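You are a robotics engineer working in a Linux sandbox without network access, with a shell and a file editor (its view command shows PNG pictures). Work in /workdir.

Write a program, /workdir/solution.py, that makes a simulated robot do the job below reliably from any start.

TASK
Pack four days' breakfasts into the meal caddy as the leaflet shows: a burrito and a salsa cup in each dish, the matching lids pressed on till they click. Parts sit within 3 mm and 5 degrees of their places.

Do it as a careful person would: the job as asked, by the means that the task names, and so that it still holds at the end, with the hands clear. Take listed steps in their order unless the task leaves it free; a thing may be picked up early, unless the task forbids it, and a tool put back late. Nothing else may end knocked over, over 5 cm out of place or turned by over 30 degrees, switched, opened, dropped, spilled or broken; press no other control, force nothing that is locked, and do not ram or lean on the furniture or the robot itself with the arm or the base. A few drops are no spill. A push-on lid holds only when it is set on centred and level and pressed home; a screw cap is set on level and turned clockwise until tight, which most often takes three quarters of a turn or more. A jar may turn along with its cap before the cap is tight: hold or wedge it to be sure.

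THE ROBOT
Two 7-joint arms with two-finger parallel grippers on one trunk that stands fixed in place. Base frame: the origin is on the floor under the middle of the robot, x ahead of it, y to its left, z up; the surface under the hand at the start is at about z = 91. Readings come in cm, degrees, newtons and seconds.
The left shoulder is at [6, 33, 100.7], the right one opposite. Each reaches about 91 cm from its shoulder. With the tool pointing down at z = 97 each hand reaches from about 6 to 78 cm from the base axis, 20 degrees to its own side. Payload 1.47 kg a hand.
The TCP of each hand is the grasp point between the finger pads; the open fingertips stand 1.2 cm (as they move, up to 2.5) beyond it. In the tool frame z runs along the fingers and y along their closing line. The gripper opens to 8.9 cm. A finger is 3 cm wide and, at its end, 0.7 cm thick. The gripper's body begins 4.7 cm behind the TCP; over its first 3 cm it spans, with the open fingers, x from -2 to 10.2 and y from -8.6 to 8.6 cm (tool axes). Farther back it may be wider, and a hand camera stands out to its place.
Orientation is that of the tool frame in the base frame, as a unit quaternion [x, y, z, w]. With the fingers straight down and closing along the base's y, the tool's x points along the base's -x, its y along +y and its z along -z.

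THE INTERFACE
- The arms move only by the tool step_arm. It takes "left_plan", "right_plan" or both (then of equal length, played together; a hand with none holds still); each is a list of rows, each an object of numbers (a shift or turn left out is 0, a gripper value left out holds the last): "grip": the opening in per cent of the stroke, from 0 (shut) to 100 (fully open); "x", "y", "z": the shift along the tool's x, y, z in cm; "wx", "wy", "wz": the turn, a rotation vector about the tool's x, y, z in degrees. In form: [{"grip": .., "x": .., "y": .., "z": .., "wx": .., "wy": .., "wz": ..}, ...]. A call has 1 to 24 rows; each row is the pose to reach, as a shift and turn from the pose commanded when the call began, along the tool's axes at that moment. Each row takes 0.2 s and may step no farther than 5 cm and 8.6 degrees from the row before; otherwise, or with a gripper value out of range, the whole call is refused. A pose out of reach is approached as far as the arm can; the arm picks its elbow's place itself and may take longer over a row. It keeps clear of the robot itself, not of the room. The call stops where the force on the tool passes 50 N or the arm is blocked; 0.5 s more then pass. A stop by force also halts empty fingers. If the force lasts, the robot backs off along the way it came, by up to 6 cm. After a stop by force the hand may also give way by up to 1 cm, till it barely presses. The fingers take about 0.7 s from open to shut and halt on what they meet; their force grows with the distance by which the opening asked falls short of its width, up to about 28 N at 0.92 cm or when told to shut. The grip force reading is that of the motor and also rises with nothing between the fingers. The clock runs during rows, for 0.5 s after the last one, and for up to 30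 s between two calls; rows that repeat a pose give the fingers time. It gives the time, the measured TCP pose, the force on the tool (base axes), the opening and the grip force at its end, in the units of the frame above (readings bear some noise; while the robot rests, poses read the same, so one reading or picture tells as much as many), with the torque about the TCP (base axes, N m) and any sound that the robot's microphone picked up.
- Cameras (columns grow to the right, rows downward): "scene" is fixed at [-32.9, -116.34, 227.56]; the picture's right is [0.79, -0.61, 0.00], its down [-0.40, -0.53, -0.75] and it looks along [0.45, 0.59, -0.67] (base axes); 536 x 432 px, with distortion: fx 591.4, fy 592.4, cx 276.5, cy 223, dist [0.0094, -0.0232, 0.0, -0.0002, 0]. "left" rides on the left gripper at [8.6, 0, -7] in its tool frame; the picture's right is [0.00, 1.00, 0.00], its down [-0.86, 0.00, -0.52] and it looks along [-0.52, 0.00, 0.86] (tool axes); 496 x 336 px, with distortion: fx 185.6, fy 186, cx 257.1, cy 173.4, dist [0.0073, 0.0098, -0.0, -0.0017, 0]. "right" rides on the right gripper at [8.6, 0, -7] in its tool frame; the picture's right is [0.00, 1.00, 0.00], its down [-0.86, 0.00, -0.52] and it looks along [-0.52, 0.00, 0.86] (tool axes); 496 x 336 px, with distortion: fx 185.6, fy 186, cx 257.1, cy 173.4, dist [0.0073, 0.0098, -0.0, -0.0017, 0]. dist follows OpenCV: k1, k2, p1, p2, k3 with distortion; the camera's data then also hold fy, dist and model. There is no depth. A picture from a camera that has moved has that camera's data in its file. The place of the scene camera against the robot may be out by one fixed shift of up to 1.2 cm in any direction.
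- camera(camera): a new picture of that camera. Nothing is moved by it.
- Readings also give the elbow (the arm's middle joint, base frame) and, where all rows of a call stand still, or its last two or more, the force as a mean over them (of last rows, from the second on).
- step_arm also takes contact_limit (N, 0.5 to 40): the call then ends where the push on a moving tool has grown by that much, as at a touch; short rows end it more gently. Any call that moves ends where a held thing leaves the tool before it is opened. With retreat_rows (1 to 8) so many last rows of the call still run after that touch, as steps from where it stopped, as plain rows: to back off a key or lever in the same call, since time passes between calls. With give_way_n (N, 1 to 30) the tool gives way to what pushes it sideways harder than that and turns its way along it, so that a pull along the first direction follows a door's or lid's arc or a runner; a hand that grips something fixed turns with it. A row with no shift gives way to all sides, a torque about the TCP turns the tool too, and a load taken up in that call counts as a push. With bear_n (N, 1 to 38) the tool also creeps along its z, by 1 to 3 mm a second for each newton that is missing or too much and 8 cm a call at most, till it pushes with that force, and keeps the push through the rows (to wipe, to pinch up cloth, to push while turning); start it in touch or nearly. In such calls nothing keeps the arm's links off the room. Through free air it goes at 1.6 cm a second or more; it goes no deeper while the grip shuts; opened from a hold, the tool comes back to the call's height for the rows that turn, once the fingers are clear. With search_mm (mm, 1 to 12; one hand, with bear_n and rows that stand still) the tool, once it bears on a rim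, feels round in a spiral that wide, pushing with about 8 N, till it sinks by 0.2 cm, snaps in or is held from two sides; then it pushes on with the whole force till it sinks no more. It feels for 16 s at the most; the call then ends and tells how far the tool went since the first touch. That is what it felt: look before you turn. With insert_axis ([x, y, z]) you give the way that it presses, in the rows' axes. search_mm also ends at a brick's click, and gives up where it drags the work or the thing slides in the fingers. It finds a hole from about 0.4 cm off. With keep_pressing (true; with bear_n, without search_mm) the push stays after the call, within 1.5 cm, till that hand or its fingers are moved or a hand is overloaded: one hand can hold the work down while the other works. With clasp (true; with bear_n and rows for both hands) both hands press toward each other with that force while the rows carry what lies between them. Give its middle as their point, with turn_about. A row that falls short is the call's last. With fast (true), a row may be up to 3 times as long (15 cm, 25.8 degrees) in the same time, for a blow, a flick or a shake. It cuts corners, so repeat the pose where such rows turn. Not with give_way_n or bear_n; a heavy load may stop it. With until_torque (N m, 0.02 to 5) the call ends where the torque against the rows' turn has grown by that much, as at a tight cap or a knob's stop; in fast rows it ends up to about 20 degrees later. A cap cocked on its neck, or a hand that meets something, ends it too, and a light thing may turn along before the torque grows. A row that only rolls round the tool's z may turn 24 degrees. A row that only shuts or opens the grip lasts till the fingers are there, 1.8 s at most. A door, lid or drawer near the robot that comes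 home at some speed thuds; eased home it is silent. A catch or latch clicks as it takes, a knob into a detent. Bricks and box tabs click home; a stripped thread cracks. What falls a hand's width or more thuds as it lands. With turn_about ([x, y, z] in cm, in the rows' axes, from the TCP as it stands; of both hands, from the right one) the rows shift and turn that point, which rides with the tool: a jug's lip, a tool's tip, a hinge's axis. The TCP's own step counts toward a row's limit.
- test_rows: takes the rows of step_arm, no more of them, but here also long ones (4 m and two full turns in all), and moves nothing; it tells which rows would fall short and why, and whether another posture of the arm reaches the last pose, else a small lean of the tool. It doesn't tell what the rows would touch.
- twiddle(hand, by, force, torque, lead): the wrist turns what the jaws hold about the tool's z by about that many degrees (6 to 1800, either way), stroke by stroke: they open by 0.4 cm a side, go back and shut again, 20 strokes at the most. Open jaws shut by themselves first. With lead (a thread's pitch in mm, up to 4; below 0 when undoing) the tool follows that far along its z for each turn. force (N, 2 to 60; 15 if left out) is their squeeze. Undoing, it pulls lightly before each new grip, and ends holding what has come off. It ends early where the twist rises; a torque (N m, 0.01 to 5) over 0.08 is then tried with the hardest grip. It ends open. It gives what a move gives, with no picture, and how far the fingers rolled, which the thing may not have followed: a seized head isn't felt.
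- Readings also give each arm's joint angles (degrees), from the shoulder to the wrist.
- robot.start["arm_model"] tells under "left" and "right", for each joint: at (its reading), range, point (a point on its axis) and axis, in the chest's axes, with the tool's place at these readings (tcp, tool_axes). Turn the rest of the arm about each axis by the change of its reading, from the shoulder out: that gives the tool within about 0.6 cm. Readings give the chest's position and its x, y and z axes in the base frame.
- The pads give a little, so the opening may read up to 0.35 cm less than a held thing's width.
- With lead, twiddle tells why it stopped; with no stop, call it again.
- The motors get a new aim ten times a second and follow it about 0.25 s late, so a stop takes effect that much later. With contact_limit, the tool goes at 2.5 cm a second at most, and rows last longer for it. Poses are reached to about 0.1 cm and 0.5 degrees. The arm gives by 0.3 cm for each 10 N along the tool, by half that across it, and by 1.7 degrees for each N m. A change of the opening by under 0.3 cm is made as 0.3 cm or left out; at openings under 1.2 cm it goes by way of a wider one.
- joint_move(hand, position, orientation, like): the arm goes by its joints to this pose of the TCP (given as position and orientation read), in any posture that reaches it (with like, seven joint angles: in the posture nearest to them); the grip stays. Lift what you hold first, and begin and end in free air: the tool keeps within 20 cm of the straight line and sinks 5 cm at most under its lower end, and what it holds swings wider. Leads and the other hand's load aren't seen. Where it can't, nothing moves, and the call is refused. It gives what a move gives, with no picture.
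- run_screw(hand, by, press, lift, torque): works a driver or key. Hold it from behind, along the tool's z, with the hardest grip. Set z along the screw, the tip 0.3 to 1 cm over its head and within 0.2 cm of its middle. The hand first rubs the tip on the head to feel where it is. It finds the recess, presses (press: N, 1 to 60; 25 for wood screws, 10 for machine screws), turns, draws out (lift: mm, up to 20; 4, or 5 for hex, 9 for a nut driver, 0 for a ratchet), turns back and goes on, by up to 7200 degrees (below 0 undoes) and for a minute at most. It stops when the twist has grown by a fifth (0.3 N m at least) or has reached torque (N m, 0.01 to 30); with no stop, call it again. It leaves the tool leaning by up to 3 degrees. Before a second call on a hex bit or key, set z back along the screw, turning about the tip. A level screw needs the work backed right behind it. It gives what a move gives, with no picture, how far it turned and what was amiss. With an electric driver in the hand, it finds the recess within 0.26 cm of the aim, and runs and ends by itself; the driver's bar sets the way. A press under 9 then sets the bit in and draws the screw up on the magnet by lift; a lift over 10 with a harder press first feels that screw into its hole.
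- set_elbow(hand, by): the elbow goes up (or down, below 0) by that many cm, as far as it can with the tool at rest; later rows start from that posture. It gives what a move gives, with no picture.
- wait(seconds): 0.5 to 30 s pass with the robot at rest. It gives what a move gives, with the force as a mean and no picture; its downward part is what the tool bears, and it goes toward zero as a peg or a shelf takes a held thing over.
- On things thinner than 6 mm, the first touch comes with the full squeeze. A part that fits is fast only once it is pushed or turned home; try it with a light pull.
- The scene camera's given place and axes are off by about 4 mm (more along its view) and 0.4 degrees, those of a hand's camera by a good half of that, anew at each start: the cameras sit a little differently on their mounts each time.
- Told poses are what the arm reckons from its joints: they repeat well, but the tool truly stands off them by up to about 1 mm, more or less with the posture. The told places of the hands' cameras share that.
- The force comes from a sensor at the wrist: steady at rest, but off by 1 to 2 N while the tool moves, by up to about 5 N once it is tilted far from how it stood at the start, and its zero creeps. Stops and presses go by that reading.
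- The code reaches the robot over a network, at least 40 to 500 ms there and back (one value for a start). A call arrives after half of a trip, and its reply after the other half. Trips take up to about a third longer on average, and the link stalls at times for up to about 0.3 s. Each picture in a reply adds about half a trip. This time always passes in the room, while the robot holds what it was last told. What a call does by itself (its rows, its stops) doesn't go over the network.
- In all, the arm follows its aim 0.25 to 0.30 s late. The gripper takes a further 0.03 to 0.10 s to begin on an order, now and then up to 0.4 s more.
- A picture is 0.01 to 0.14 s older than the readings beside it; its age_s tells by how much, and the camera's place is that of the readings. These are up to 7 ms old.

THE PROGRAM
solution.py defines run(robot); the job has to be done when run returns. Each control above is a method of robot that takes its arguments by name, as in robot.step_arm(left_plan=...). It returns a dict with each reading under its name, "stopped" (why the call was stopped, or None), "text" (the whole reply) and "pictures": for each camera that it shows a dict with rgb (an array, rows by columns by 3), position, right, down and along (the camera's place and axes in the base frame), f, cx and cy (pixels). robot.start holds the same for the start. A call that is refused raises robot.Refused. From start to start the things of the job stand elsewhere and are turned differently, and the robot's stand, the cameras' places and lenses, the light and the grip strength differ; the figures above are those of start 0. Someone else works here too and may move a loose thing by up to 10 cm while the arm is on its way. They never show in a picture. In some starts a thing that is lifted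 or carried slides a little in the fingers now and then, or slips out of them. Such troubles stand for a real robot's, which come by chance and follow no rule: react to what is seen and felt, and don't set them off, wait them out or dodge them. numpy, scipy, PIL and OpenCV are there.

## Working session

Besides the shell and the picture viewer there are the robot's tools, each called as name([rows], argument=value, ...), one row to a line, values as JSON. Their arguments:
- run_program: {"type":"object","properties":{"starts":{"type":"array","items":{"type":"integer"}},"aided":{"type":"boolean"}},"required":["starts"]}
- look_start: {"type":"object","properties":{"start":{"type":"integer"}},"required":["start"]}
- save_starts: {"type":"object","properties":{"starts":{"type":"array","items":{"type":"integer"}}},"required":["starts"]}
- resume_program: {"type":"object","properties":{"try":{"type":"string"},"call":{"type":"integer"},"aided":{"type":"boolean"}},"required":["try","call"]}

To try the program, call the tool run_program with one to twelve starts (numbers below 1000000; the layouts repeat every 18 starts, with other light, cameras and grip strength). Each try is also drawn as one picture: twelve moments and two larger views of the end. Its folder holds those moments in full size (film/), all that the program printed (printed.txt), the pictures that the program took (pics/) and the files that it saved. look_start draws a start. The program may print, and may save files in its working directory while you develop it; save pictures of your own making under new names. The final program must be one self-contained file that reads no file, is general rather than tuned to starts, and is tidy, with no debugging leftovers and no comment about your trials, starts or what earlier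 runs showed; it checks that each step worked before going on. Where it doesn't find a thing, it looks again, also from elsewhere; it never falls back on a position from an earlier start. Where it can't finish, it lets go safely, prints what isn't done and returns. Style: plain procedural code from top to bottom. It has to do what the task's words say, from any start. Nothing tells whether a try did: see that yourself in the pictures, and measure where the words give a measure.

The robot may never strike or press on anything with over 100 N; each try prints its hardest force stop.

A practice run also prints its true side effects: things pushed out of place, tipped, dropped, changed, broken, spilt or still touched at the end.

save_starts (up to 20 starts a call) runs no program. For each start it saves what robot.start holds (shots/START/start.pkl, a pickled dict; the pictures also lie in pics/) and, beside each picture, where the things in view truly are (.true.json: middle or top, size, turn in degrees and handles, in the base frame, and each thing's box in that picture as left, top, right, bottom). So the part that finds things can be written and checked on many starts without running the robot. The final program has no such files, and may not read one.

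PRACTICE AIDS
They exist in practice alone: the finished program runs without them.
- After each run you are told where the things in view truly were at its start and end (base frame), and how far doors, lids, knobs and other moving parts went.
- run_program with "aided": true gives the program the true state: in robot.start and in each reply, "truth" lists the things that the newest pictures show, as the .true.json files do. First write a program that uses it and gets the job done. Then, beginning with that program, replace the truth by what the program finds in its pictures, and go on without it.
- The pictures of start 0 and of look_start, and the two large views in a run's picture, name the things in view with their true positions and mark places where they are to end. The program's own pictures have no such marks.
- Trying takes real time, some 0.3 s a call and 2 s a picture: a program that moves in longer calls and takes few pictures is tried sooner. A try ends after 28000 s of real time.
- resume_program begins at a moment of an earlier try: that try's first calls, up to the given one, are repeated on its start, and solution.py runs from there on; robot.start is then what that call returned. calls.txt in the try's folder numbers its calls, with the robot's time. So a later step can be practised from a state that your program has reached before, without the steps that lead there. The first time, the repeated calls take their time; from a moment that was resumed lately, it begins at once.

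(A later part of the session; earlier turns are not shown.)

```bash
cd /workdir && wc -l src/*.py && cat src/a_model.py src/b_vision.py
```

```text
  231 src/a_model.py
  453 src/b_vision.py
  310 src/c_motion.py
  280 src/d_job.py
 1274 total
"""Packs four breakfasts into the meal caddy, in the order of the leaflet.

Lengths are in cm and angles in degrees. A pose is a 4 x 4 matrix. The frame of
a thing has its origin on the foot, z up and y along the dishes toward the cup.
"""
import cv2
import numpy as np
from numpy.linalg import inv, norm
from scipy.linalg import eigh
from scipy.ndimage import gaussian_filter1d, uniform_filter1d
from scipy.spatial.transform import Rotation

COUNTER = 91.0
SIDE = {"left": 1, "right": -1}
STROKE = 8.89
HOVER = 5.0

DAYS = ("MON", "TUE", "WED", "THU")
COLOURS = ("red", "yellow", "green", "blue")
STEPS = {"dish": COLOURS, "burrito": ("cream",) * 4, "cup": ("red", "lime") * 2, "lid": COLOURS}
HUES = {"red": 0, "yellow": 49, "lime": 104, "green": 135, "blue": 224}
SLOTS = (-12.9, -4.3, 4.3, 12.9)
IN_DISH = {"burrito": (0, -2.7, 0.4), "cup": (0, 6.4, 0.4), "lid": (0, 0, 1.68)}
FLOORS = {"tray": 0.4, "caddy": 1.2, "dish": 0.4}

# Half width, half length and height.
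SIZES = {"caddy": (19.1, 11.2, 4.5), "tray": (15.6, 7.0, 1.1), "dish": (2.7, 9.2, 2.2),
         "burrito": (2.1, 5.6, 3.6), "cup": (2.2, 2.2, 3.5), "lid": (3.0, 9.5, 3.4)}

# The robot, its newest readings, the cameras' mounts and all that has been seen.
world = {}


# ---------------------------------------------------------------- poses

def frame(place=(0, 0, 0), turn=(0, 0, 0)):
    pose = np.eye(4)
    pose[:3, :3] = Rotation.from_rotvec(turn, degrees=True).as_matrix()
    pose[:3, 3] = place
    return pose


def shifted(pose, x=0.0, y=0.0, z=0.0):
    return frame((x, y, z)) @ pose


def raised(tools, height):
    """Tool poses drawn up by that much, square to the fingers' closing line."""
    result = tools.copy()
    result[..., :3, 3] += height * ((0, 0, 1) - tools[..., :3, 1] * tools[..., 2:3, 1])
    return result


def carried(pose, points):
    return points @ np.swapaxes(pose[..., :3, :3], -1, -2) + pose[..., None, :3, 3]


def offset(first, second):
    """The shift and turn that lead from one pose to another, in the first one's axes."""
    step = inv(first) @ second
    return np.r_[step[:3, 3], Rotation.from_matrix(step[:3, :3]).as_rotvec(degrees=True)]


def apart(first, second):
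    return norm(first[:2, 3] - second[:2, 3])


def yaw_of(pose):
    return np.degrees(np.arctan2(-pose[..., 0, 1], pose[..., 1, 1]))


def is_level(pose):
    return pose[2, 2] > 0.99999


def wrapped(angle):
    return (angle + 180) % 360 - 180


def ramp(value, zero, one):
    return np.clip((value - zero) / (one - zero), 0, 1)


def grid(*axes):
    return np.stack(np.meshgrid(*axes, indexing="ij"), -1).reshape(-1, len(axes)).astype(float)


# ---------------------------------------------------------------- shapes

def outline(width, length, radius, z, x=0.0, y=0.0):
    """Points round a level rectangle with rounded corners, given by its half sizes."""
    angles = np.radians(np.arange(0, 91, 15) if radius else [0])
    corner = np.c_[width - radius * (1 - np.cos(angles)), length - radius * (1 - np.sin(angles))]
    points = np.vstack([corner * signs for signs in grid((1, -1), (1, -1))])
    return np.c_[points + (x, y), np.full(len(points), z)]


def guides():
    """Middle and half sizes of the top of each rib that guides a dish into the caddy."""
    sides = [(x + a, 0.9 + b, 0.22, 1.6) for x in SLOTS for a in (-3.18, 3.18) for b in (-7, 7)]
    return sides + [(x, 0.9 + b, 2.79, 0.22) for x in SLOTS for b in (-9.72, 9.72)]


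def faces(kind, colour):
    """The convex parts of one colour whose outlines show a thing, each with its say in a match."""
    if kind == "caddy":
        labels = [(outline(2.79, 0.86, 0, 1.21, x, -10.06), c, 1) for x, c in zip(SLOTS, COLOURS)]
        return labels + [(outline(w, l, 0, 2.05, x, y), "white", 0.5) for x, y, w, l in guides()]
    if kind == "tray":
        return [(np.r_[outline(15.57, 7.02, 2.55, 1.03), outline(14.55, 6, 2.05, 0)], colour, 1)]
    if kind == "dish":
        rings = [outline(2.7, 9.2, 0.83, 2.1), outline(2.62, 9.14, 0.83, 0.45), outline(2.4, 8.9, 0.5, 0)]
        return [(np.vstack(rings), colour, 1)]
    if kind == "lid":
        band = np.r_[outline(2.97, 9.49, 1.12, 0.82), outline(2.97, 9.49, 1.12, 0)]
        return [(band, colour, 0.5), (outline(2.12, 1.61, 0, 3.38), colour, 1.5)]
    if kind == "cup":
        wall = np.r_[outline(1.53, 1.53, 1.53, 0), outline(2, 2, 2, 3)]
        return [(outline(1.77, 1.77, 1.77, 3.41), colour, 2), (wall, colour, 0)]
    rings = []
    for angle in np.radians((0, 30, 60, 90)):
        ring = outline(1, 1, 1, 0)[:, [0, 2, 1]] * (2.13, 0, 1.74) * (0.48 + 0.52 * np.cos(angle))
        rings += [ring + (0, end * (3.92 + 1.53 * np.sin(angle)), 1.82) for end in (1, -1)]
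    return [(np.vstack(rings), colour, 1)]


def boxes(kind, to_sight=False):
    """Rows of middle and half sizes: where a thing bars the hand, or else the sight."""
    w, l, h = SIZES[kind]
    if kind == "caddy":
        ribs = [(x, y, 1.6, a, b, 0.45) for x, y, a, b in guides()]
        handles = [(x, 0.8, 4.1, 0.5, 5.8, 0.4) if to_sight else (x, 0.8, 2.3, 0.8, 5.8, 2.2)
                   for x in (-18.5, 18.5)]
        return np.array(ribs + handles + [(0, 0, 0.55, 18.2, l, 0.55)])
    if kind == "dish" and to_sight or kind == "tray":
        return np.array([(s * (w - 0.13), 0, h / 2, 0.2, l, h / 2) for s in (1, -1)]
                        + [(0, s * (l - 0.13), h / 2, w, 0.2, h / 2) for s in (1, -1)] + [(0, 0, 0.15, w, l, 0.15)])
    if kind == "burrito":
        return np.array([(0, 0, 1.8, w, l - 0.9, 0.9), (0, 0, 1.8, 1.7, l - 0.5, 1.5),
                         (0, 0, 1.8, 1.1, l - 0.9, 1.85), (0, 0, 1.8, 1.1, l, 1.0)])
    if kind == "cup":
        return np.array([(0, 0, 3.25, a, b, 0.25) for a, b in ((2.2, 1), (1.75, 1.75), (1, 2.2))]
                        + [(0, 0, 1.5, 1.6, 1.6, 1.5)])
    return np.array([(0, 0, h / 2, w, l, h / 2)])


def fingertip(gap):
    """How far the fingertips stand beyond the TCP at this opening."""
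    return np.sqrt(5.5 ** 2 - (gap / 2 - 0.9) ** 2) - 2.96


def finger_faces(gap):
    end = fingertip(gap) - 0.22
    across = (gap / 2, gap / 2 + 0.7)
    pad = np.r_[grid((-1.44, 1.44), across, [end]), grid((-1.55, 1.55), across, (end - 0.11, end - 3.5))]
    return [(pad * (1, side, 1), "black", 1) for side in (1, -1)]


def hand_boxes(gap):
    end = fingertip(gap)
    return np.array([(0, s * (gap / 2 + 0.6), end - 2, 1.65, 0.7, 2.1) for s in (1, -1)]
                    + [(0, s * (gap / 2 + 2), end - 6, 1.6, 2.8, 2.6) for s in (1, -1)]
                    + [(0, 0, -8, 3.7, 9, 0.5), (-0.8, 0, -6.5, 1, 9, 3.8)])


def hand_points(gap):
    """Points on the fingers, their links, the camera and the wrist, in the tool's frame."""
    end, y = fingertip(gap), gap / 2
    half = np.vstack([grid((-1.5, -0.5, 0.5, 1.5), (y, y + 0.7), [end]),
                      grid((-1.5, -0.5, 0.5, 1.5), [y + 1.2], (end - 0.7, end - 2.2)),
                      grid((-1.6, 1.6), [y + 2.2], [end - 4]), grid((-1.6, 1.6), [y + 3.3], [end - 5.5]),
                      grid((-2, 2), [y + 4.2], (-4.7, -7.7)), grid((-4, 4), [6.5], (-8, -14)),
                      grid([10.3], (1, 3), [-5.7]), grid((6.7, 11.7), [3], (-8, -10)),
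                      grid([-7.2], [3], (-9.5, -13.5)), grid((-5, 5), [5], (-20, -28))])
    return np.r_[half, half * (1, -1, 1)]


def probes(kind, colour):
    """Groups of points of a thing that do (weight above 0) or don't show a colour from above."""
    w, l, h = SIZES[kind]
    if kind == "caddy":
        across = np.array((0, -2.3, 2.3))
        return [(c, 1.2, grid(x + across, np.array(ys) - 10.06), weight) for x, c in zip(SLOTS, COLOURS)
                for ys, weight in (((0.4, -0.4), 0.25), ((-1.7, -3), -0.25))]
    if kind == "cup":
        circle = outline(1, 1, 1, 0)[::2, :2]
        return [(colour, h, np.r_[circle[:1] * 0, circle * 1.3], 1), (colour, h, circle * 2.15, -1)]
    if kind == "lid":
        band = np.r_[grid((-2.85, 2.85), np.linspace(-8, 8, 8)), grid((-1.5, 0, 1.5), (-9.35, 9.35))]
        return [(colour, h, grid((0, -1.7, 1.7), (1.1, -1.1)), 0.5), (colour, 0.5, band, 0.8),
                (colour, h, grid((-1, 0, 1), (-4.5, -2.4, 2.4, 4.5)), -0.8)]
    along, across = np.linspace(0.8 - l, l - 0.8, 7), np.linspace(0.7 - w, w - 0.7, 3)
    z = 1.9 if kind == "burrito" else h
    return [(colour, z, np.r_[[(0, 0)], grid(across, along)], 1),
            (colour, z, grid((-w - 0.8, w + 0.8), along), -0.5),
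            (colour, z, grid(across, (-l - 0.8, l + 0.8)), -0.5)]


def new_thing(kind, colour, day=None):
    return {"kind": kind, "colour": colour, "day": day, "faces": faces(kind, colour), "pose": None,
            "lost": True, "packed": False, "sense": 0.0, "tries": 0}


def the(kind, day=None):
    return next(t for t in world["things"] if t["kind"] == kind and t["day"] == day)


def others(*leave_out):
    """The things whose place is known, without the given ones."""
    return [t for t in world["things"] if not t["lost"] and not any(t is o for o in leave_out)]


def place_of(thing):
    """The pose in which the leaflet shows a part."""
    if thing["kind"] == "dish":
        return the("caddy")["pose"] @ frame((SLOTS[thing["day"]], 0.8, FLOORS["caddy"]))
    return the("dish", thing["day"])["pose"] @ frame(IN_DISH[thing["kind"]])


def levelled(thing, pose):
    """That pose, set upright on whatever floor lies under it."""
    z = COUNTER
    for other in others(thing):
        if other["kind"] in FLOORS and SIZES[other["kind"]][0] > SIZES[thing["kind"]][0] - 0.5:
            if (np.abs(offset(other["pose"], pose)[:2]) < SIZES[other["kind"]][:2]).all():
                on_dish = other["kind"] == "dish" and thing["kind"] in IN_DISH
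                rise = IN_DISH[thing["kind"]][2] if on_dish else FLOORS[other["kind"]]
                z = max(z, other["pose"][2, 3] + rise)
    return frame((*pose[:2, 3], z), (0, 0, yaw_of(pose)))


# ---------------------------------------------------------------- pictures

def camera_pose(picture):
    axes = np.c_[picture["right"], picture["down"], picture["along"]]
    return frame(picture["position"], Rotation.from_matrix(axes).as_rotvec(degrees=True))


def make_view(hand, picture):
    """A picture freed of its colour cast, with the pose of the tool that took it."""
    rgb = picture["rgb"].astype(np.float32)
    top, low = rgb.max(2), rgb.min(2)
    grey = rgb[(top - low < 0.25 * top) & (low > 70) & (top < 250)]
    cast = np.median(grey / grey.mean(1, keepdims=True), 0) if len(grey) else np.float32(1)
    return {**picture, "hand": hand, "image": np.minimum(rgb / cast, 255 / cast.max()),
            "gap": world["reading"][hand + "_finger_gap"],
            "tool": camera_pose(picture) @ inv(world["told mount"][hand])}


def eye_of(view):
    return view["tool"] @ world["mount"][view["hand"]]


def pixels(view, points):
    """Where points in the camera's frame show; far outside for those that can't."""
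    depth = np.maximum(points[:, 2], 1e-3)
    x, y = np.clip(points[:, 0] / depth, -3, 3), np.clip(points[:, 1] / depth, -3, 3)
    k1, k2, p1, p2, k3 = view["dist"]
    r2 = x * x + y * y
    gain = np.maximum(1 + r2 * (k1 + r2 * (k2 + r2 * k3)), 0.7)
    return np.c_[view["f"] * (x * gain + 2 * p1 * x * y + p2 * (r2 + 2 * x * x)) + view["cx"],
                 view["fy"] * (y * gain + p1 * (r2 + 2 * y * y) + 2 * p2 * x * y) + view["cy"]]


def in_frame(view, spots, border=3):
    return ((spots > border) & (spots < np.array(view["rgb"].shape[1::-1]) - 1 - border)).all(-1)


def sample(image, spots):
    return cv2.remap(image, spots.astype(np.float32), None, cv2.INTER_LINEAR, borderMode=cv2.BORDER_REPLICATE)


def hidden(eye, points, screens):
    """Which points lie behind any of the screens (pairs of a pose and its boxes)."""
< truncated lines 305-414 >
..., "scale": scale, "say": np.array([p[2] for p in parts])[part], "runs on": runs_on,
            "rough": scale * np.where(colours == "cream", 0.2, 0.05),
            "weight": np.where(colours == "white", 0.2 if reach < 0.45 else 0.0, 1.0),
            "by thing": np.c_[local, np.radians(np.cross(carried(inv(to_camera), points), local))],
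            "by camera": -np.c_[push, np.radians(np.cross(points, push))]}


def observe_thing(thing, pose, views, reach):
    seen = []
    for view in views:
        screens = [s for s in screens_for(thing, view)[:-1] if apart(s[0], pose) < 30]
        screens.append((view["tool"], hand_boxes(view["gap"])))
        if thing["kind"] == "caddy":
            screens.append((pose, boxes("caddy", True)))
        if thing["kind"] == "cup":
            screens.append((pose, np.array([(0, 0, 3.15, 2.15, 2.15, 0.25)])))
        if thing["kind"] == "lid":
            screens.append((pose, np.array([(0, 0, 2.2, 2.62, 9.1, 1.05)])))
        seen.append(observe(thing["faces"], pose, view, screens, reach))
    return {key: np.concatenate([s[key] for s in seen]) for key in seen[0]}


def robust_step(slopes, seen, reach, drift, slack):
    """The change that best removes the misses, outliers aside, held back by the slack allowed."""
    found = np.isfinite(seen["miss"])
    slopes, miss = slopes[found], seen["miss"][found]
    spread = np.maximum(np.maximum(reach * seen["scale"] / 2, seen["rough"]), 0.6)[found]
    stiff = 1 / np.square(slack)
    step = np.zeros(len(stiff))
    for _ in range(4):
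        weights = 0.5 * seen["weight"][found] / (1 + ((miss - slopes @ step) / spread) ** 2)
        step = np.linalg.solve(slopes.T * weights @ slopes + np.diag(stiff),
                               slopes.T * weights @ miss - stiff * drift)
    return step


def share_of(seen, marked, counted=True):
    """The share of an outline's counted samples that are marked: least and most over all directions."""
    ways = seen["by thing"][:, :2]
    ways = ways / (norm(ways, axis=1, keepdims=True) + 1e-9) * np.sqrt(seen["say"] * counted)[:, None]
    return eigh(ways[marked].T @ ways[marked], ways.T @ ways + 2 * np.eye(2))[0]


def doubt(thing, view):
    """How much of a thing's outline is plainly missing from a picture, in the worst direction."""
    seen = observe_thing(thing, thing["pose"], [view], 0.45)
    return share_of(seen, np.isnan(seen["miss"]) & ~seen["runs on"], seen["weight"] > 0)[1]


def fit(thing, pose, views, slack, reach):
    """Moves a pose till the thing's outlines lie on the pictures' edges; also gives the share that do."""
    prior = pose
    while True:
        seen = observe_thing(thing, pose, views, reach)
        step = robust_step(seen["by thing"], seen, reach, offset(prior, pose), slack)
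        pose = pose @ frame(step[:3], step[3:])
        if reach < 0.2:
            miss = np.nan_to_num(seen["miss"] - seen["by thing"] @ step, nan=99)
            return pose, share_of(seen, np.abs(miss) < 0.9 + seen["rough"])[0]
        reach *= 0.6


def level_slack(shift, turn):
    return np.array([shift, shift, 1e-3, 1e-3, 1e-3, turn])


def free_slack(thing):
    return np.array([2, 2, 1, 10, 0.1 if thing["kind"] == "burrito" else 10, 10])


def calibrate(views, reaches):
    """Finds how the cameras truly sit, from the fingers and from things seen in several pictures."""
    things = [t for t in others() if t["kind"] not in ("burrito", "tray")]
    slack = np.concatenate([[0.4] * 3 + [0.25] * 3] * 2 + [level_slack(1, 3)] * len(things))
    for reach in reaches:
        blocks, slopes = [], []
        for view in views:
            knuckles = np.array([(0, 0, fingertip(view["gap"]) - 4, 2, 9, 1.2)])
            seen = [observe(finger_faces(view["gap"]), view["tool"], view, [(view["tool"], knuckles)], reach)]
            seen += [observe_thing(t, t["pose"], [view], reach) for t in things]
            for index, block in enumerate(seen):
                slope = np.zeros((len(block["miss"]), len(things) + 2, 6))
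                slope[:, list(SIDE).index(view["hand"])] = block["by camera"]
                if index:
                    slope[:, index + 1] = block["by thing"]
                slopes.append(slope.reshape(-1, len(slack)))
            blocks += seen
        drift = np.zeros(len(slack))
        drift[:12] = np.concatenate([offset(world["told mount"][h], world["mount"][h]) for h in SIDE])
        seen = {key: np.concatenate([b[key] for b in blocks]) for key in blocks[0]}
        steps = robust_step(np.vstack(slopes), seen, reach, drift, slack).reshape(-1, 6)
        for hand, step in zip(SIDE, steps):
            world["mount"][hand] = world["mount"][hand] @ frame(step[:3], step[3:])
        for thing, step in zip(things, steps[2:]):
            thing["pose"] = thing["pose"] @ frame(step[:3], step[3:])


# ---------------------------------------------------------------- finding things

CELL = 0.35
MAP_X, MAP_Y = np.arange(15, 100, CELL), np.arange(-90, 90, CELL)


def colour_map(views, colour, z):
    """How much each spot at this height shows a colour, over all the views that see it."""
    total, count = 0.02, 0.1
    for view in views:
        kept = view.setdefault("maps", {})
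        if z not in kept:
            rgb, seen = flat_patch(view, np.eye(4), MAP_X, MAP_Y, z)
            kept[z] = rgb[seen].astype(np.uint8), seen
        rgb, seen = kept[z]
        shown = np.zeros(seen.shape, np.float32)
        shown[seen] = ramp(tint(rgb.astype(np.float32), colour), 0.4, 1.3)
        total, count = total + shown, count + seen
    return (total / count).astype(np.float32)


def proposals(thing, views, rise, number):
    """Upright poses at which the colours in the views look most like the thing."""
    groups = [(colour_map(views, colour, round(COUNTER + rise + z, 1)), points / CELL, weight)
              for colour, z, points, weight in probes(thing["kind"], thing["colour"])]
    yaws = {"cup": [0], "caddy": range(0, 360, 3)}.get(thing["kind"], range(0, 180, 5))
    found = [np.zeros((0, 4))]
    for shown, points, weight in groups[:None if thing["kind"] == "caddy" else 1:2]:
        seeds = np.argwhere(shown > 0.4)
        seeds = seeds[np.random.default_rng(0).permutation(len(seeds))[:2500]]
        for yaw in yaws if len(seeds) else ():
            turn = frame(turn=(0, 0, yaw))[:2, :2]
            middles = seeds - turn @ points[0]
            score = sum(w * sample(m, (middles[:, None] + p @ turn.T)[..., ::-1]).mean(1) for m, p, w in groups)
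            found.append(np.c_[score, middles * CELL + (MAP_X[0], MAP_Y[0]), np.full(len(score), yaw)])
    found = np.vstack(found)
    found = found[found[:, 0] > 0.2]
    for other in others(thing):
        if other["colour"] == thing["colour"]:
            local = (found[:, 1:3] - other["pose"][:2, 3]) @ other["pose"][:2, :2]
            found[(np.abs(local) < SIZES[other["kind"]][:2]).all(1), 0] -= 0.5 + (other["kind"] == thing["kind"])
    poses = []
    while len(found) and len(poses) < number:
        _, x, y, yaw = found[np.argmax(found[:, 0])]
        poses.append(frame((x, y, COUNTER + rise), (0, 0, yaw)))
        found = found[norm(found[:, 1:3] - (x, y), axis=1) > 2.5]
    return poses


def divider_sense(dish, view):
    """Above 0 where the picture shows the dish's divider at the end that its pose says."""
    ys = np.arange(2.9, 4.51, 0.1)
    marks = []
    for end in (1, -1):
        rgb, seen = flat_patch(view, dish["pose"], np.linspace(-1.6, 1.6, 9), end * ys, 2.15,
                               screens_for(dish, view))
        if seen.all(1).sum() < 4:
            return 0.0
        profile = np.median(np.log(rgb[seen.all(1)].sum(-1) + 30), 0)
        marks.append(np.std(profile - np.polyval(np.polyfit(ys, profile, 1), ys)))
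    return marks[0] - marks[1]


def print_sense(lid, view):
    """Above 0 where the day on a lid reads the way that its pose says."""
    rgb, seen = flat_patch(view, lid["pose"], np.linspace(-1.95, 1.95, 78), np.linspace(1.1, -1.1, 44), 3.41)
    if not seen.all():
        return 0.0
    ink = np.ascontiguousarray(rgb.mean(-1).T) * (-1 if lid["colour"] == "yellow" else 1)
    word = cv2.putText(np.zeros((120, 300), np.uint8), DAYS[lid["day"]], (20, 95), cv2.FONT_HERSHEY_SIMPLEX, 3, 255, 11)
    x, y, w, h = cv2.boundingRect(word)
    likeness = np.zeros(2)
    for width, height in grid(range(58, 75, 4), (18, 21, 24)).astype(int):
        sized = np.pad(cv2.resize(word[y:y + h, x:x + w], (width, height), interpolation=cv2.INTER_AREA), 2)
        sized = cv2.GaussianBlur(sized.astype(np.float32), (0, 0), 1.5)
        both = [cv2.matchTemplate(ink, s.copy(), cv2.TM_CCOEFF_NORMED).max() for s in (sized, sized[::-1, ::-1])]
        likeness = np.maximum(likeness, both)
    return likeness[0] - likeness[1]


def orient(thing, views):
    """Turns the pose of a loose dish or lid end for end if the pictures speak for that."""
    sense = {"dish": divider_sense, "lid": print_sense}.get(thing["kind"])
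    if sense and not thing["packed"]:
        thing["sense"] += sum(sense(thing, view) for view in views)
        if thing["sense"] < 0:
            thing["pose"], thing["sense"] = thing["pose"] @ frame(turn=(0, 0, 180)), -thing["sense"]


def nearest_views(views, pose, number=3):
    return sorted(views, key=lambda view: apart(view["tool"], pose))[:number]


def is_taken(thing, pose):
    return any(t["kind"] == thing["kind"] and t["colour"] == thing["colour"] and apart(t["pose"], pose) < 2.5
               for t in others(thing))


def find(thing, views):
    """Looks for a thing that stands upright, at its last place or anywhere else in the views."""
    best, best_share = None, 0.55
    last = [] if thing["pose"] is None else [thing["pose"]]
    for guess in last + proposals(thing, views, 0.4 * (thing["kind"] == "burrito"), 5):
        for view in nearest_views(views, guess):
            if best_share < 0.75:
                pose, share = fit(thing, levelled(thing, guess), [view], level_slack(2, 10), 1.1)
                if share > best_share and not is_taken(thing, pose):
                    best, best_share = pose, share
    return settle(thing, best, views)


def find_fallen(thing, views):
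    """Looks for a thing that may lie aslant on others."""
    best, best_share = None, 0.6
    last = [] if thing["pose"] is None else [shifted(levelled(thing, thing["pose"]), z=0.7)]
    for guess in last + [pose for rise in (0.7, 2.1, 3.5) for pose in proposals(thing, views, rise, 2)]:
        near = nearest_views(views, guess)
        for _ in range(2):
            guess, share = fit(thing, guess, near, free_slack(thing), 1.3)
        if share > best_share and -0.5 < guess[2, 3] - COUNTER < 7 and not is_taken(thing, guess):
            best, best_share = guess, share
    return settle(thing, best, views)


def settle(thing, pose, views):
    """Notes where a thing was found, if anywhere; what is packed goes along with the caddy."""
    if pose is None or thing["packed"] and apart(pose, thing["pose"]) < 1:
        return False
    if thing["kind"] == "caddy":
        for part in (t for t in world["things"] if t["packed"]):
            part["pose"] = pose @ inv(thing["pose"]) @ part["pose"]
    if thing["pose"] is None or norm(offset(thing["pose"], pose)[[0, 1, 5]] * (1, 1, 0.1)) > 1:
        thing["sense"] = 0.0
    thing.update(pose=pose, lost=False, packed=False)
    orient(thing, nearest_views(views, pose))
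    return True


def follow(thing, view):
    """Brings a thing's pose up to date where a picture shows it well; False if it doesn't."""
    pose, share = fit(thing, thing["pose"], [view], level_slack(0.2, 1.5), 0.4)
    close = apart(pose, view["tool"]) < SIZES[thing["kind"]][0] + 8
    if share > 0.5 and (close or apart(pose, thing["pose"]) > 0.3):
        thing["pose"] = pose
    return share > 0.5


def take_in(view, *leave_out):
    """Updates the things near the hand from a new picture, and finds those that were moved."""
    caddy = the("caddy")
    near = [t for t in others(*leave_out) if apart(t["pose"], view["tool"]) < max(SIZES[t["kind"]]) + 14]
    shown = [follow(t, view) for t in near]
    missed = [t for t, shows in zip(near, shown) if not shows and doubt(t, view) > 0.7]
    steady = any(shows for t, shows in zip(near, shown) if t["packed"] or t is caddy)
    if not steady and any(t["packed"] or t is caddy for t in missed):
        caddy["lost"] = not find(caddy, [view])
    for thing in missed:
        if thing is not caddy and (steady or not thing["packed"]):
            thing["lost"] = not thing["packed"]
            find(thing, [view])


def fit_in_fingers(thing, view):
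    """The pose in which a held thing shows, if it can only have slid and tipped between the pads."""
    start = view["tool"] @ world["in hand"]
    loose = np.array([0.05, 1, 1, 4 if thing["kind"] in ("cup", "burrito") else 10, 0.1, 0.5])
    pose, share = fit(thing, start, [view], loose, 0.7)
    for along, up, pitch in grid((0, -1.2, 1.2), (0, -0.8), (0, -9, 9, -20, 20)):
        if share < 0.55:
            other, more = fit(thing, start @ frame((0, along, up), (pitch, 0, 0)), [view], loose, 0.9)
            if more > max(share + 0.15, 0.55):
                pose, share = other, more
    return pose if share > 0.4 and norm(offset(start, pose)[:3]) < 2.5 else None


def follow_held(thing, view):
    """Takes into account how a thing has slid in the fingers since they shut on it."""
    pose = fit_in_fingers(thing, view)
    if pose is not None:
        middle = frame((0, 0, 1.8 if thing["kind"] == "burrito" else SIZES[thing["kind"]][2]))
        _, along, up, pitch, _, _ = offset(view["tool"] @ world["in hand"] @ middle, pose @ world["bias"] @ middle)
        pitch *= abs(pitch) > (6 if thing["kind"] in ("cup", "burrito") else 0.9)
        if pitch or np.hypot(along, up) > 0.2:
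            world["in hand"] = world["in hand"] @ middle @ frame((0, along, up), (pitch, 0, 0)) @ inv(middle)
            thing["pose"] = view["tool"] @ world["in hand"]


def find_leaflet(views):
    """The foot of the leaning leaflet: the plane on which the print in two views falls together."""
    ys, best = np.arange(-50, 50, 0.4), (0.0, None)
    for x in np.arange(58, 92, 0.5):
        prints = []
        for view in views:
            rgb, seen = flat_patch(view, frame((x, 0, COUNTER), (0, -60, 0)), np.arange(1, 12, 0.4), ys, 0)
            grey = np.log(rgb.mean(-1) + 20)
            prints.append((cv2.GaussianBlur(grey, (0, 0), 1) - cv2.GaussianBlur(grey, (0, 0), 3)) * seen)
        shared, power = (cv2.blur(p, (9, 9)) for p in (prints[0] * prints[1], prints[0] ** 2 + prints[1] ** 2))
        agree = np.clip(2 * shared / (power + 0.002), 0, 1) ** 2
        along = np.convolve(np.sqrt(agree[5:].mean(0)), np.ones(100), "same")
        if along.max() > best[0]:
            best = (along.max(), (x, ys[along > 0.98 * along.max()].mean()))
    return best[1]
```

```bash
cd /workdir && cat src/c_motion.py
```

```text
# ---------------------------------------------------------------- moving

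def tool_at(place, heading, tilt):
    """The tool pointing down with its camera toward the heading, leant so that the camera rises."""
    return frame(place, (0, 0, heading)) @ frame(turn=(0, -tilt, 0)) @ frame(turn=(180, 0, 0))


def tool_now(hand):
    turn = Rotation.from_quat(world["reading"][hand + "_orientation"]).as_rotvec(degrees=True)
    return frame(world["reading"][hand + "_position"], turn)


def shoulder(hand):
    return np.array([6, 33 * SIDE[hand], 100.7])


def bearing(hand, tools):
    way = tools[..., :3, 3] - shoulder(hand)
    return np.degrees(np.arctan2(way[..., 1], way[..., 0]))


def wrist_roll(hand, tools):
    """About what the last joint reads with the tool in these poses."""
    return SIDE[hand] * wrapped(yaw_of(tools) + 180 - bearing(hand, tools))


def spare_reach(hand, tools):
    """How much farther the arm could stretch."""
    axis = tools[..., :3, 2]
    way = shoulder(hand) - tools[..., :3, 3] + 24.68 * axis
    along = (way * axis).sum(-1)
    return 64.88 - np.hypot(along, norm(way - along[..., None] * axis, axis=-1) - 7.6)


def within_reach(hand, pose, spare):
    """That pose, drawn toward the shoulder till the arm has this much reach to spare."""
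    while spare_reach(hand, pose) < spare:
        pose = shifted(pose, *0.01 * (shoulder(hand) - pose[:3, 3])[:2])
    return pose


def path_through(hand, stops, step, turn=7.5):
    """Poses from the first stop through the others, with the wrist turning the way it can."""
    poses = []
    for a, b, length in zip(stops, stops[1:], np.broadcast_to(step, len(stops) - 1)):
        swing = bearing(hand, b) - bearing(hand, a) + SIDE[hand] * (wrist_roll(hand, b) - wrist_roll(hand, a))
        lean = offset(frame(turn=(0, 0, swing)) @ a, b)[3:]
        way = b[:3, 3] - a[:3, 3]
        count = int(max(norm(way) / length, np.hypot(swing, norm(lean)) / turn)) + 1
        for share in np.arange(1, count + 1) / count:
            poses.append(frame(turn=(0, 0, swing * share)) @ a @ frame(turn=lean * share))
            poses[-1][:3, 3] = a[:3, 3] + way * share
    return poses


def rows_for(hand, poses, gap=None):
    grip = {} if gap is None else {"grip": float(min(100, 100 * gap / STROKE))}
    steps = [offset(tool_now(hand), pose).tolist() for pose in poses]
    return {hand + "_plan": [dict(zip(("x", "y", "z", "wx", "wy", "wz"), step), **grip) for step in steps]}


def note(hand, reply):
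    """Keeps the readings of a reply; raises RuntimeError if the move went wrong."""
    world["reading"], held, stop = reply, world["held"], reply["stopped"] or ""
    world["clicked"] |= "snap" in str(reply.get("heard"))
    if held:
        held["pose"] = tool_now(world["hand"]) @ world["in hand"]
    if "left the tool" in stop and held:
        held["lost"], world["held"] = True, None
        raise RuntimeError("it slipped out of the fingers")
    if any("out of reach" in key for key in reply):
        raise RuntimeError("the arm fell short")
    if stop and "as much as was asked" not in stop and "left the tool" not in stop:
        raise RuntimeError(stop)


def move(hand, stops, gap=None, step=4.5, touch=None):
    """Takes the tool through the stops; False if it ends early at a touch of that many newtons."""
    poses = path_through(hand, [tool_now(hand)] + stops, step)
    guard = {"contact_limit": touch} if touch else {}
    for first in range(0, len(poses), 24):
        note(hand, world["robot"].step_arm(**rows_for(hand, poses[first:first + 24], gap), **guard))
        if world["reading"]["stopped"]:
            return False
    return True


def draw_up(hand, height):
    """Lifts the empty hand; a first call may end as soon as the fingers come off what they touched."""
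    goal = within_reach(hand, raised(tool_now(hand), height), 0.3)
    if not move(hand, [goal]):
        move(hand, [goal])


def set_gap(hand, gap):
    """Moves the fingers alone and gives the opening that they reach."""
    note(hand, world["robot"].step_arm(**{hand + "_plan": [{"grip": float(100 * gap / STROKE)}]}))
    return world["reading"][hand + "_finger_gap"]


def in_reach(hand, stops):
    poses = path_through(hand, [tool_now(hand)] + stops, 200, 75)
    return "every row is in reach" in world["robot"].test_rows(**rows_for(hand, poses[:24]))["text"]


def clearance(points, *leave_out):
    """How far each point is from the counter, the wall, the leaflet and the things."""
    x, y = world["leaflet"]
    up, back = points[..., 2] - COUNTER, points[..., 0] - x
    leaflet = np.maximum(0.5 * up - 0.866 * back - 1, np.abs(points[..., 1] - y) - 24)
    room = np.minimum(np.minimum(up, 18 - back), np.maximum(leaflet, up - 28))
    for thing in others(*leave_out):
        local = (points - thing["pose"][:3, 3]) @ thing["pose"][:3, :3]
        near = (np.abs(local) < np.add(SIZES[thing["kind"]], 3)).all(-1)
        rows = boxes(thing["kind"])
        beyond = np.abs(local[near][:, None] - rows[:, :3]) - rows[:, 3:]
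        distance = norm(np.maximum(beyond, 0), axis=2) + np.minimum(beyond.max(2), 0)
        room[near] = np.minimum(room[near], distance.min(1))
    return room


def foot_points(kind):
    w, l, h = SIZES[kind]
    return grid(np.linspace(-w, w, 3), np.linspace(-l, l, 9), (0, h))


def route(hand, start, end, gap, load=None, in_hand=None):
    """Stops from start to end that keep the hand in reach, and it and its load clear of all else."""
    points = hand_points(gap)
    if load:
        points = np.r_[points, carried(in_hand, foot_points(load["kind"]))]
    best, best_room = None, -np.inf
    detours = grid((0, 1, 2, 4, 7, 11, 16), (0, 3, 6, 10, 15, 20))
    for up, back in detours[np.argsort(detours @ (3, 1))]:
        stops = [start.copy(), end.copy()]
        for stop in stops:
            stop[0, 3] = min(stop[0, 3], max(start[0, 3], end[0, 3]) - back)
            stop[2, 3] = max(stop[2, 3], min(start[2, 3], end[2, 3]) + up)
        stops = [within_reach(hand, stop, 0.3) for stop in stops]
        poses = np.array(path_through(hand, [start] + stops + [end], 2))
        rooms = clearance(carried(poses, points), load).min(1)
        rooms = np.minimum(rooms, 1.2 + 4 * spare_reach(hand, poses))
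        room = rooms.min() - np.maximum(1.2 - rooms, 0).sum() / 20
        if room > best_room + 0.05:
            best, best_room = stops, room
        if best_room > 1.15:
            break
    return [stop for stop, own in zip(best, (start, end)) if not np.allclose(stop, own)] + [end]


def travel(hand, end, gap=None):
    opening = world["reading"][hand + "_finger_gap"] if gap is None else gap
    move(hand, route(hand, tool_now(hand), end, opening, world["held"], world["in hand"]), gap)


def straighten(hand, pose):
    """Goes to a pose in free air by the joints, into a posture with the elbow over the arm's line."""
    like = [float(-SIDE[hand] * bearing(hand, pose)), -15, 0, 110, 0, 60, float(wrist_roll(hand, pose))]
    try:
        note(hand, world["robot"].joint_move(hand=hand, position=pose[:3, 3].tolist(), like=like,
                                             orientation=Rotation.from_matrix(pose[:3, :3]).as_quat().tolist()))
    except world["robot"].Refused:
        move(hand, [pose])


def park(hand):
    rest = tool_at((44, 48 * SIDE[hand], COUNTER + 25), 0, 31)
    if norm(offset(tool_now(hand), rest)) > 2:
        travel(hand, rest)
        straighten(hand, rest)


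def make_way_for(hand):
    park("left" if hand == "right" else "right")


def snapshot(hand):
    return make_view(hand, world["robot"].camera(camera=hand)["pictures"][hand])


def look_down_on(hand, x, y, height):
    """A picture from straight above that spot, or as near to it as the arm safely gets."""
    pose = tool_at((np.clip(x - 4, 32, world["leaflet"][0] - 2), y, COUNTER + height), 0, 31)
    make_way_for(hand)
    travel(hand, within_reach(hand, pose, 4), None if world["held"] else STROKE)
    return snapshot(hand)


# ---------------------------------------------------------------- planning grips

# The width between the pads, how much less is asked for, and for each way of gripping how high
# above the foot the fingers end and how far above that they bear.
GRIPS = {"dish": (5.4, 0.5, {0.6: 1.1}), "burrito": (4.24, 0.17, {1.1: 0.7, 1.75: 0.3}),
         "cup": (4.38, 0.25, {2.15: 1.1}), "lid": (5.4, 0.45, {1.25: 1.1})}
TILTS = (-20, -10, 0, 10, 18, 25, 32, 39, 46, 53)


def grips_for(kind):
    """Tool poses in a thing's frame, as an array by turn about its axis and by style, and the
    styles: tilt along the thing, shift along it, height of the fingers' ends, and lean across it."""
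    if kind not in world["grips"]:
        width, _, depths = GRIPS[kind]
        shifts = (0, -2.5, 2.5) if kind in ("dish", "lid") else (0,)
        styles = [(tilt, shift, low, 0) for tilt in TILTS for shift in shifts for low in depths]
        if kind != "cup":
            styles += [(tilt, 0, min(depths), lean) for tilt in (0, 18, 32) for lean in (-13, 13)]
        poses = []
        for tilt, shift, low, lean in styles:
            pose, slope = tool_at((0, 0, 0), 90, tilt), np.tan(np.radians(max(abs(tilt), 0.01)))
            side = 1 if tilt >= 0 else -1
            ahead = min(depths[low] / slope, 3 * np.hypot(1, slope) - depths[low] * slope)
            corner = (0, shift - side * (ahead - depths[low] * slope) / 2, low)
            pose[:3, 3] = corner - pose[:3, :3] @ (-1.5 * side, 0, fingertip(width))
            pivot = frame((np.sign(lean) * (width / 2 - 0.8), 0, low))
            poses.append(pivot @ frame(turn=(0, lean, 0)) @ inv(pivot) @ pose)
        spins = np.array([frame(turn=(0, 0, a)) for a in range(0, 360, 15 if kind == "cup" else 180)])
        world["grips"][kind] = spins[:, None] @ np.array(poses), np.array(styles)
    return world["grips"][kind]


def opening_for(thing, tool):
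    """The widest useful opening at which the fingers fit in beside the thing."""
    for margin in (1.6, 1.2, 0.9):
        gap = GRIPS[thing["kind"]][0] + margin
        if clearance(carried(tool, hand_points(gap)), thing).min() > 0.25 * margin:
            return gap
    return GRIPS[thing["kind"]][0] + 0.6


def grip_costs(thing, pose, in_caddy=False, with_room=True):
    """How awkward each grip is with the thing in this pose, by hand, turn and style."""
    grips, styles = grips_for(thing["kind"])
    tilt, shift, low, lean = styles.T
    tools = pose @ grips
    if in_caddy and thing["kind"] == "burrito":
        tools[..., 2, 3] += 2.2 - low
    cost = (tilt / 22) ** 2 + (tilt < 0) + np.abs(shift) + 12 * (low - low.min())
    cost = cost + np.where(lean != 0, np.inf if in_caddy else 12, 0)
    if with_room:
        room = clearance(carried(tools, hand_points(GRIPS[thing["kind"]][0] + 0.6)), thing).min(-1)
        cost = cost + 12 * ramp(room, 0.35, -0.15) + 300 * ramp(room, -0.15, -2)
    costs = []
    for hand in SIDE:
        spare, roll = spare_reach(hand, raised(tools, HOVER + 1)), np.abs(wrist_roll(hand, tools))
        costs.append(cost + 4 * ramp(spare, 3.5, 0.7) + 4 * ramp(spare, 40, 48) + roll / 150
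                     + 5 * ramp(roll, 148, 168) + np.where((spare < 0.7) | (spare > 48) | (roll > 168), np.inf, 0))
    return np.array(costs)


def plans_to(thing, start, goal, in_caddy, with_room=True):
    """Ways of taking a thing from start to goal in one go, the easiest first; varied after failures."""
    grips = grips_for(thing["kind"])[0]
    taking, putting = grip_costs(thing, start, False, with_room), grip_costs(thing, goal, in_caddy, with_room)
    taking += 2 * max(thing["tries"] - 3, 0) * np.random.default_rng(thing["tries"]).random(taking.shape)
    cost = taking[:, :, None] + putting[:, None]
    if thing["kind"] in ("dish", "lid"):
        cost[:, (0, 1), (1, 0)] = np.inf
    plans = []
    for hand, take, put, style in zip(*np.unravel_index(np.argsort(cost, None)[:10], cost.shape)):
        plans.append({"cost": cost[hand, take, put, style], "hand": list(SIDE)[hand], "grip": grips[take, style],
                      "spin": grips[put, style] @ inv(grips[take, style]), "spot": None if in_caddy else goal})
    return plans


def free_spots(thing):
    """Poses on the bare counter with room round them, the nearest to the thing first."""
    yaws = [0] if thing["kind"] == "cup" else range(0, 360, 30)
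    low, high = world["counter"]
    cells = grid(np.arange(low[0] + 3, high[0], 3), np.arange(low[1] + 3, high[1], 3))
    spots = np.array([frame((x, y, COUNTER), (0, 0, yaw)) for x, y in cells for yaw in yaws])
    feet = carried(spots, foot_points(thing["kind"])[::2] * (1.5, 1.05, 0) + (0, 0, 1))
    on_counter = ((feet[..., :2] > low - 2) & (feet[..., :2] < high + 2)).all((1, 2))
    spots = spots[on_counter & (clearance(feet, thing).min(-1) > 0.9)]
    return sorted(spots, key=lambda spot: apart(spot, thing["pose"]))


def plans_by_way_of_counter(thing):
    """Plans for setting a thing down where a second grip can take it to its place."""
    def legs(spot, with_room):
        first = plans_to(thing, thing["pose"], spot, False, with_room)[0]
        second = plans_to(thing, spot, place_of(thing), True, with_room)[0]
        detour = apart(spot, thing["pose"]) + apart(spot, place_of(thing))
        return {**first, "cost": first["cost"] + second["cost"] + detour / 30 + 12}

    spots = sorted(free_spots(thing), key=lambda spot: legs(spot, False)["cost"])
    return [legs(spot, True) for spot in spots[:25]]


def goal_of(thing, plan):
    return (place_of(thing) if plan["spot"] is None else plan["spot"]) @ plan["spin"]


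def choose_plan(thing):
    """The easiest plan that the arm says it can follow."""
    plans = plans_to(thing, thing["pose"], place_of(thing), True)
    for second_round in (False, True):
        if second_round or plans[0]["cost"] > 14:
            plans = sorted(plans[:10] + plans_by_way_of_counter(thing), key=lambda plan: plan["cost"])
        for plan in (p for p in plans[:14] if p["cost"] < 100):
            hand, gap = plan["hand"], GRIPS[thing["kind"]][0]
            take, put = thing["pose"] @ plan["grip"], goal_of(thing, plan) @ plan["grip"]
            above = raised(take, HOVER)
            make_way_for(hand)
            if in_reach(hand, route(hand, tool_now(hand), above, gap) + [take]
                        + route(hand, above, raised(put, HOVER), gap, thing, inv(plan["grip"])) + [put]):
                return plan
            park(hand)
    raise RuntimeError("no grip can reach it")
```

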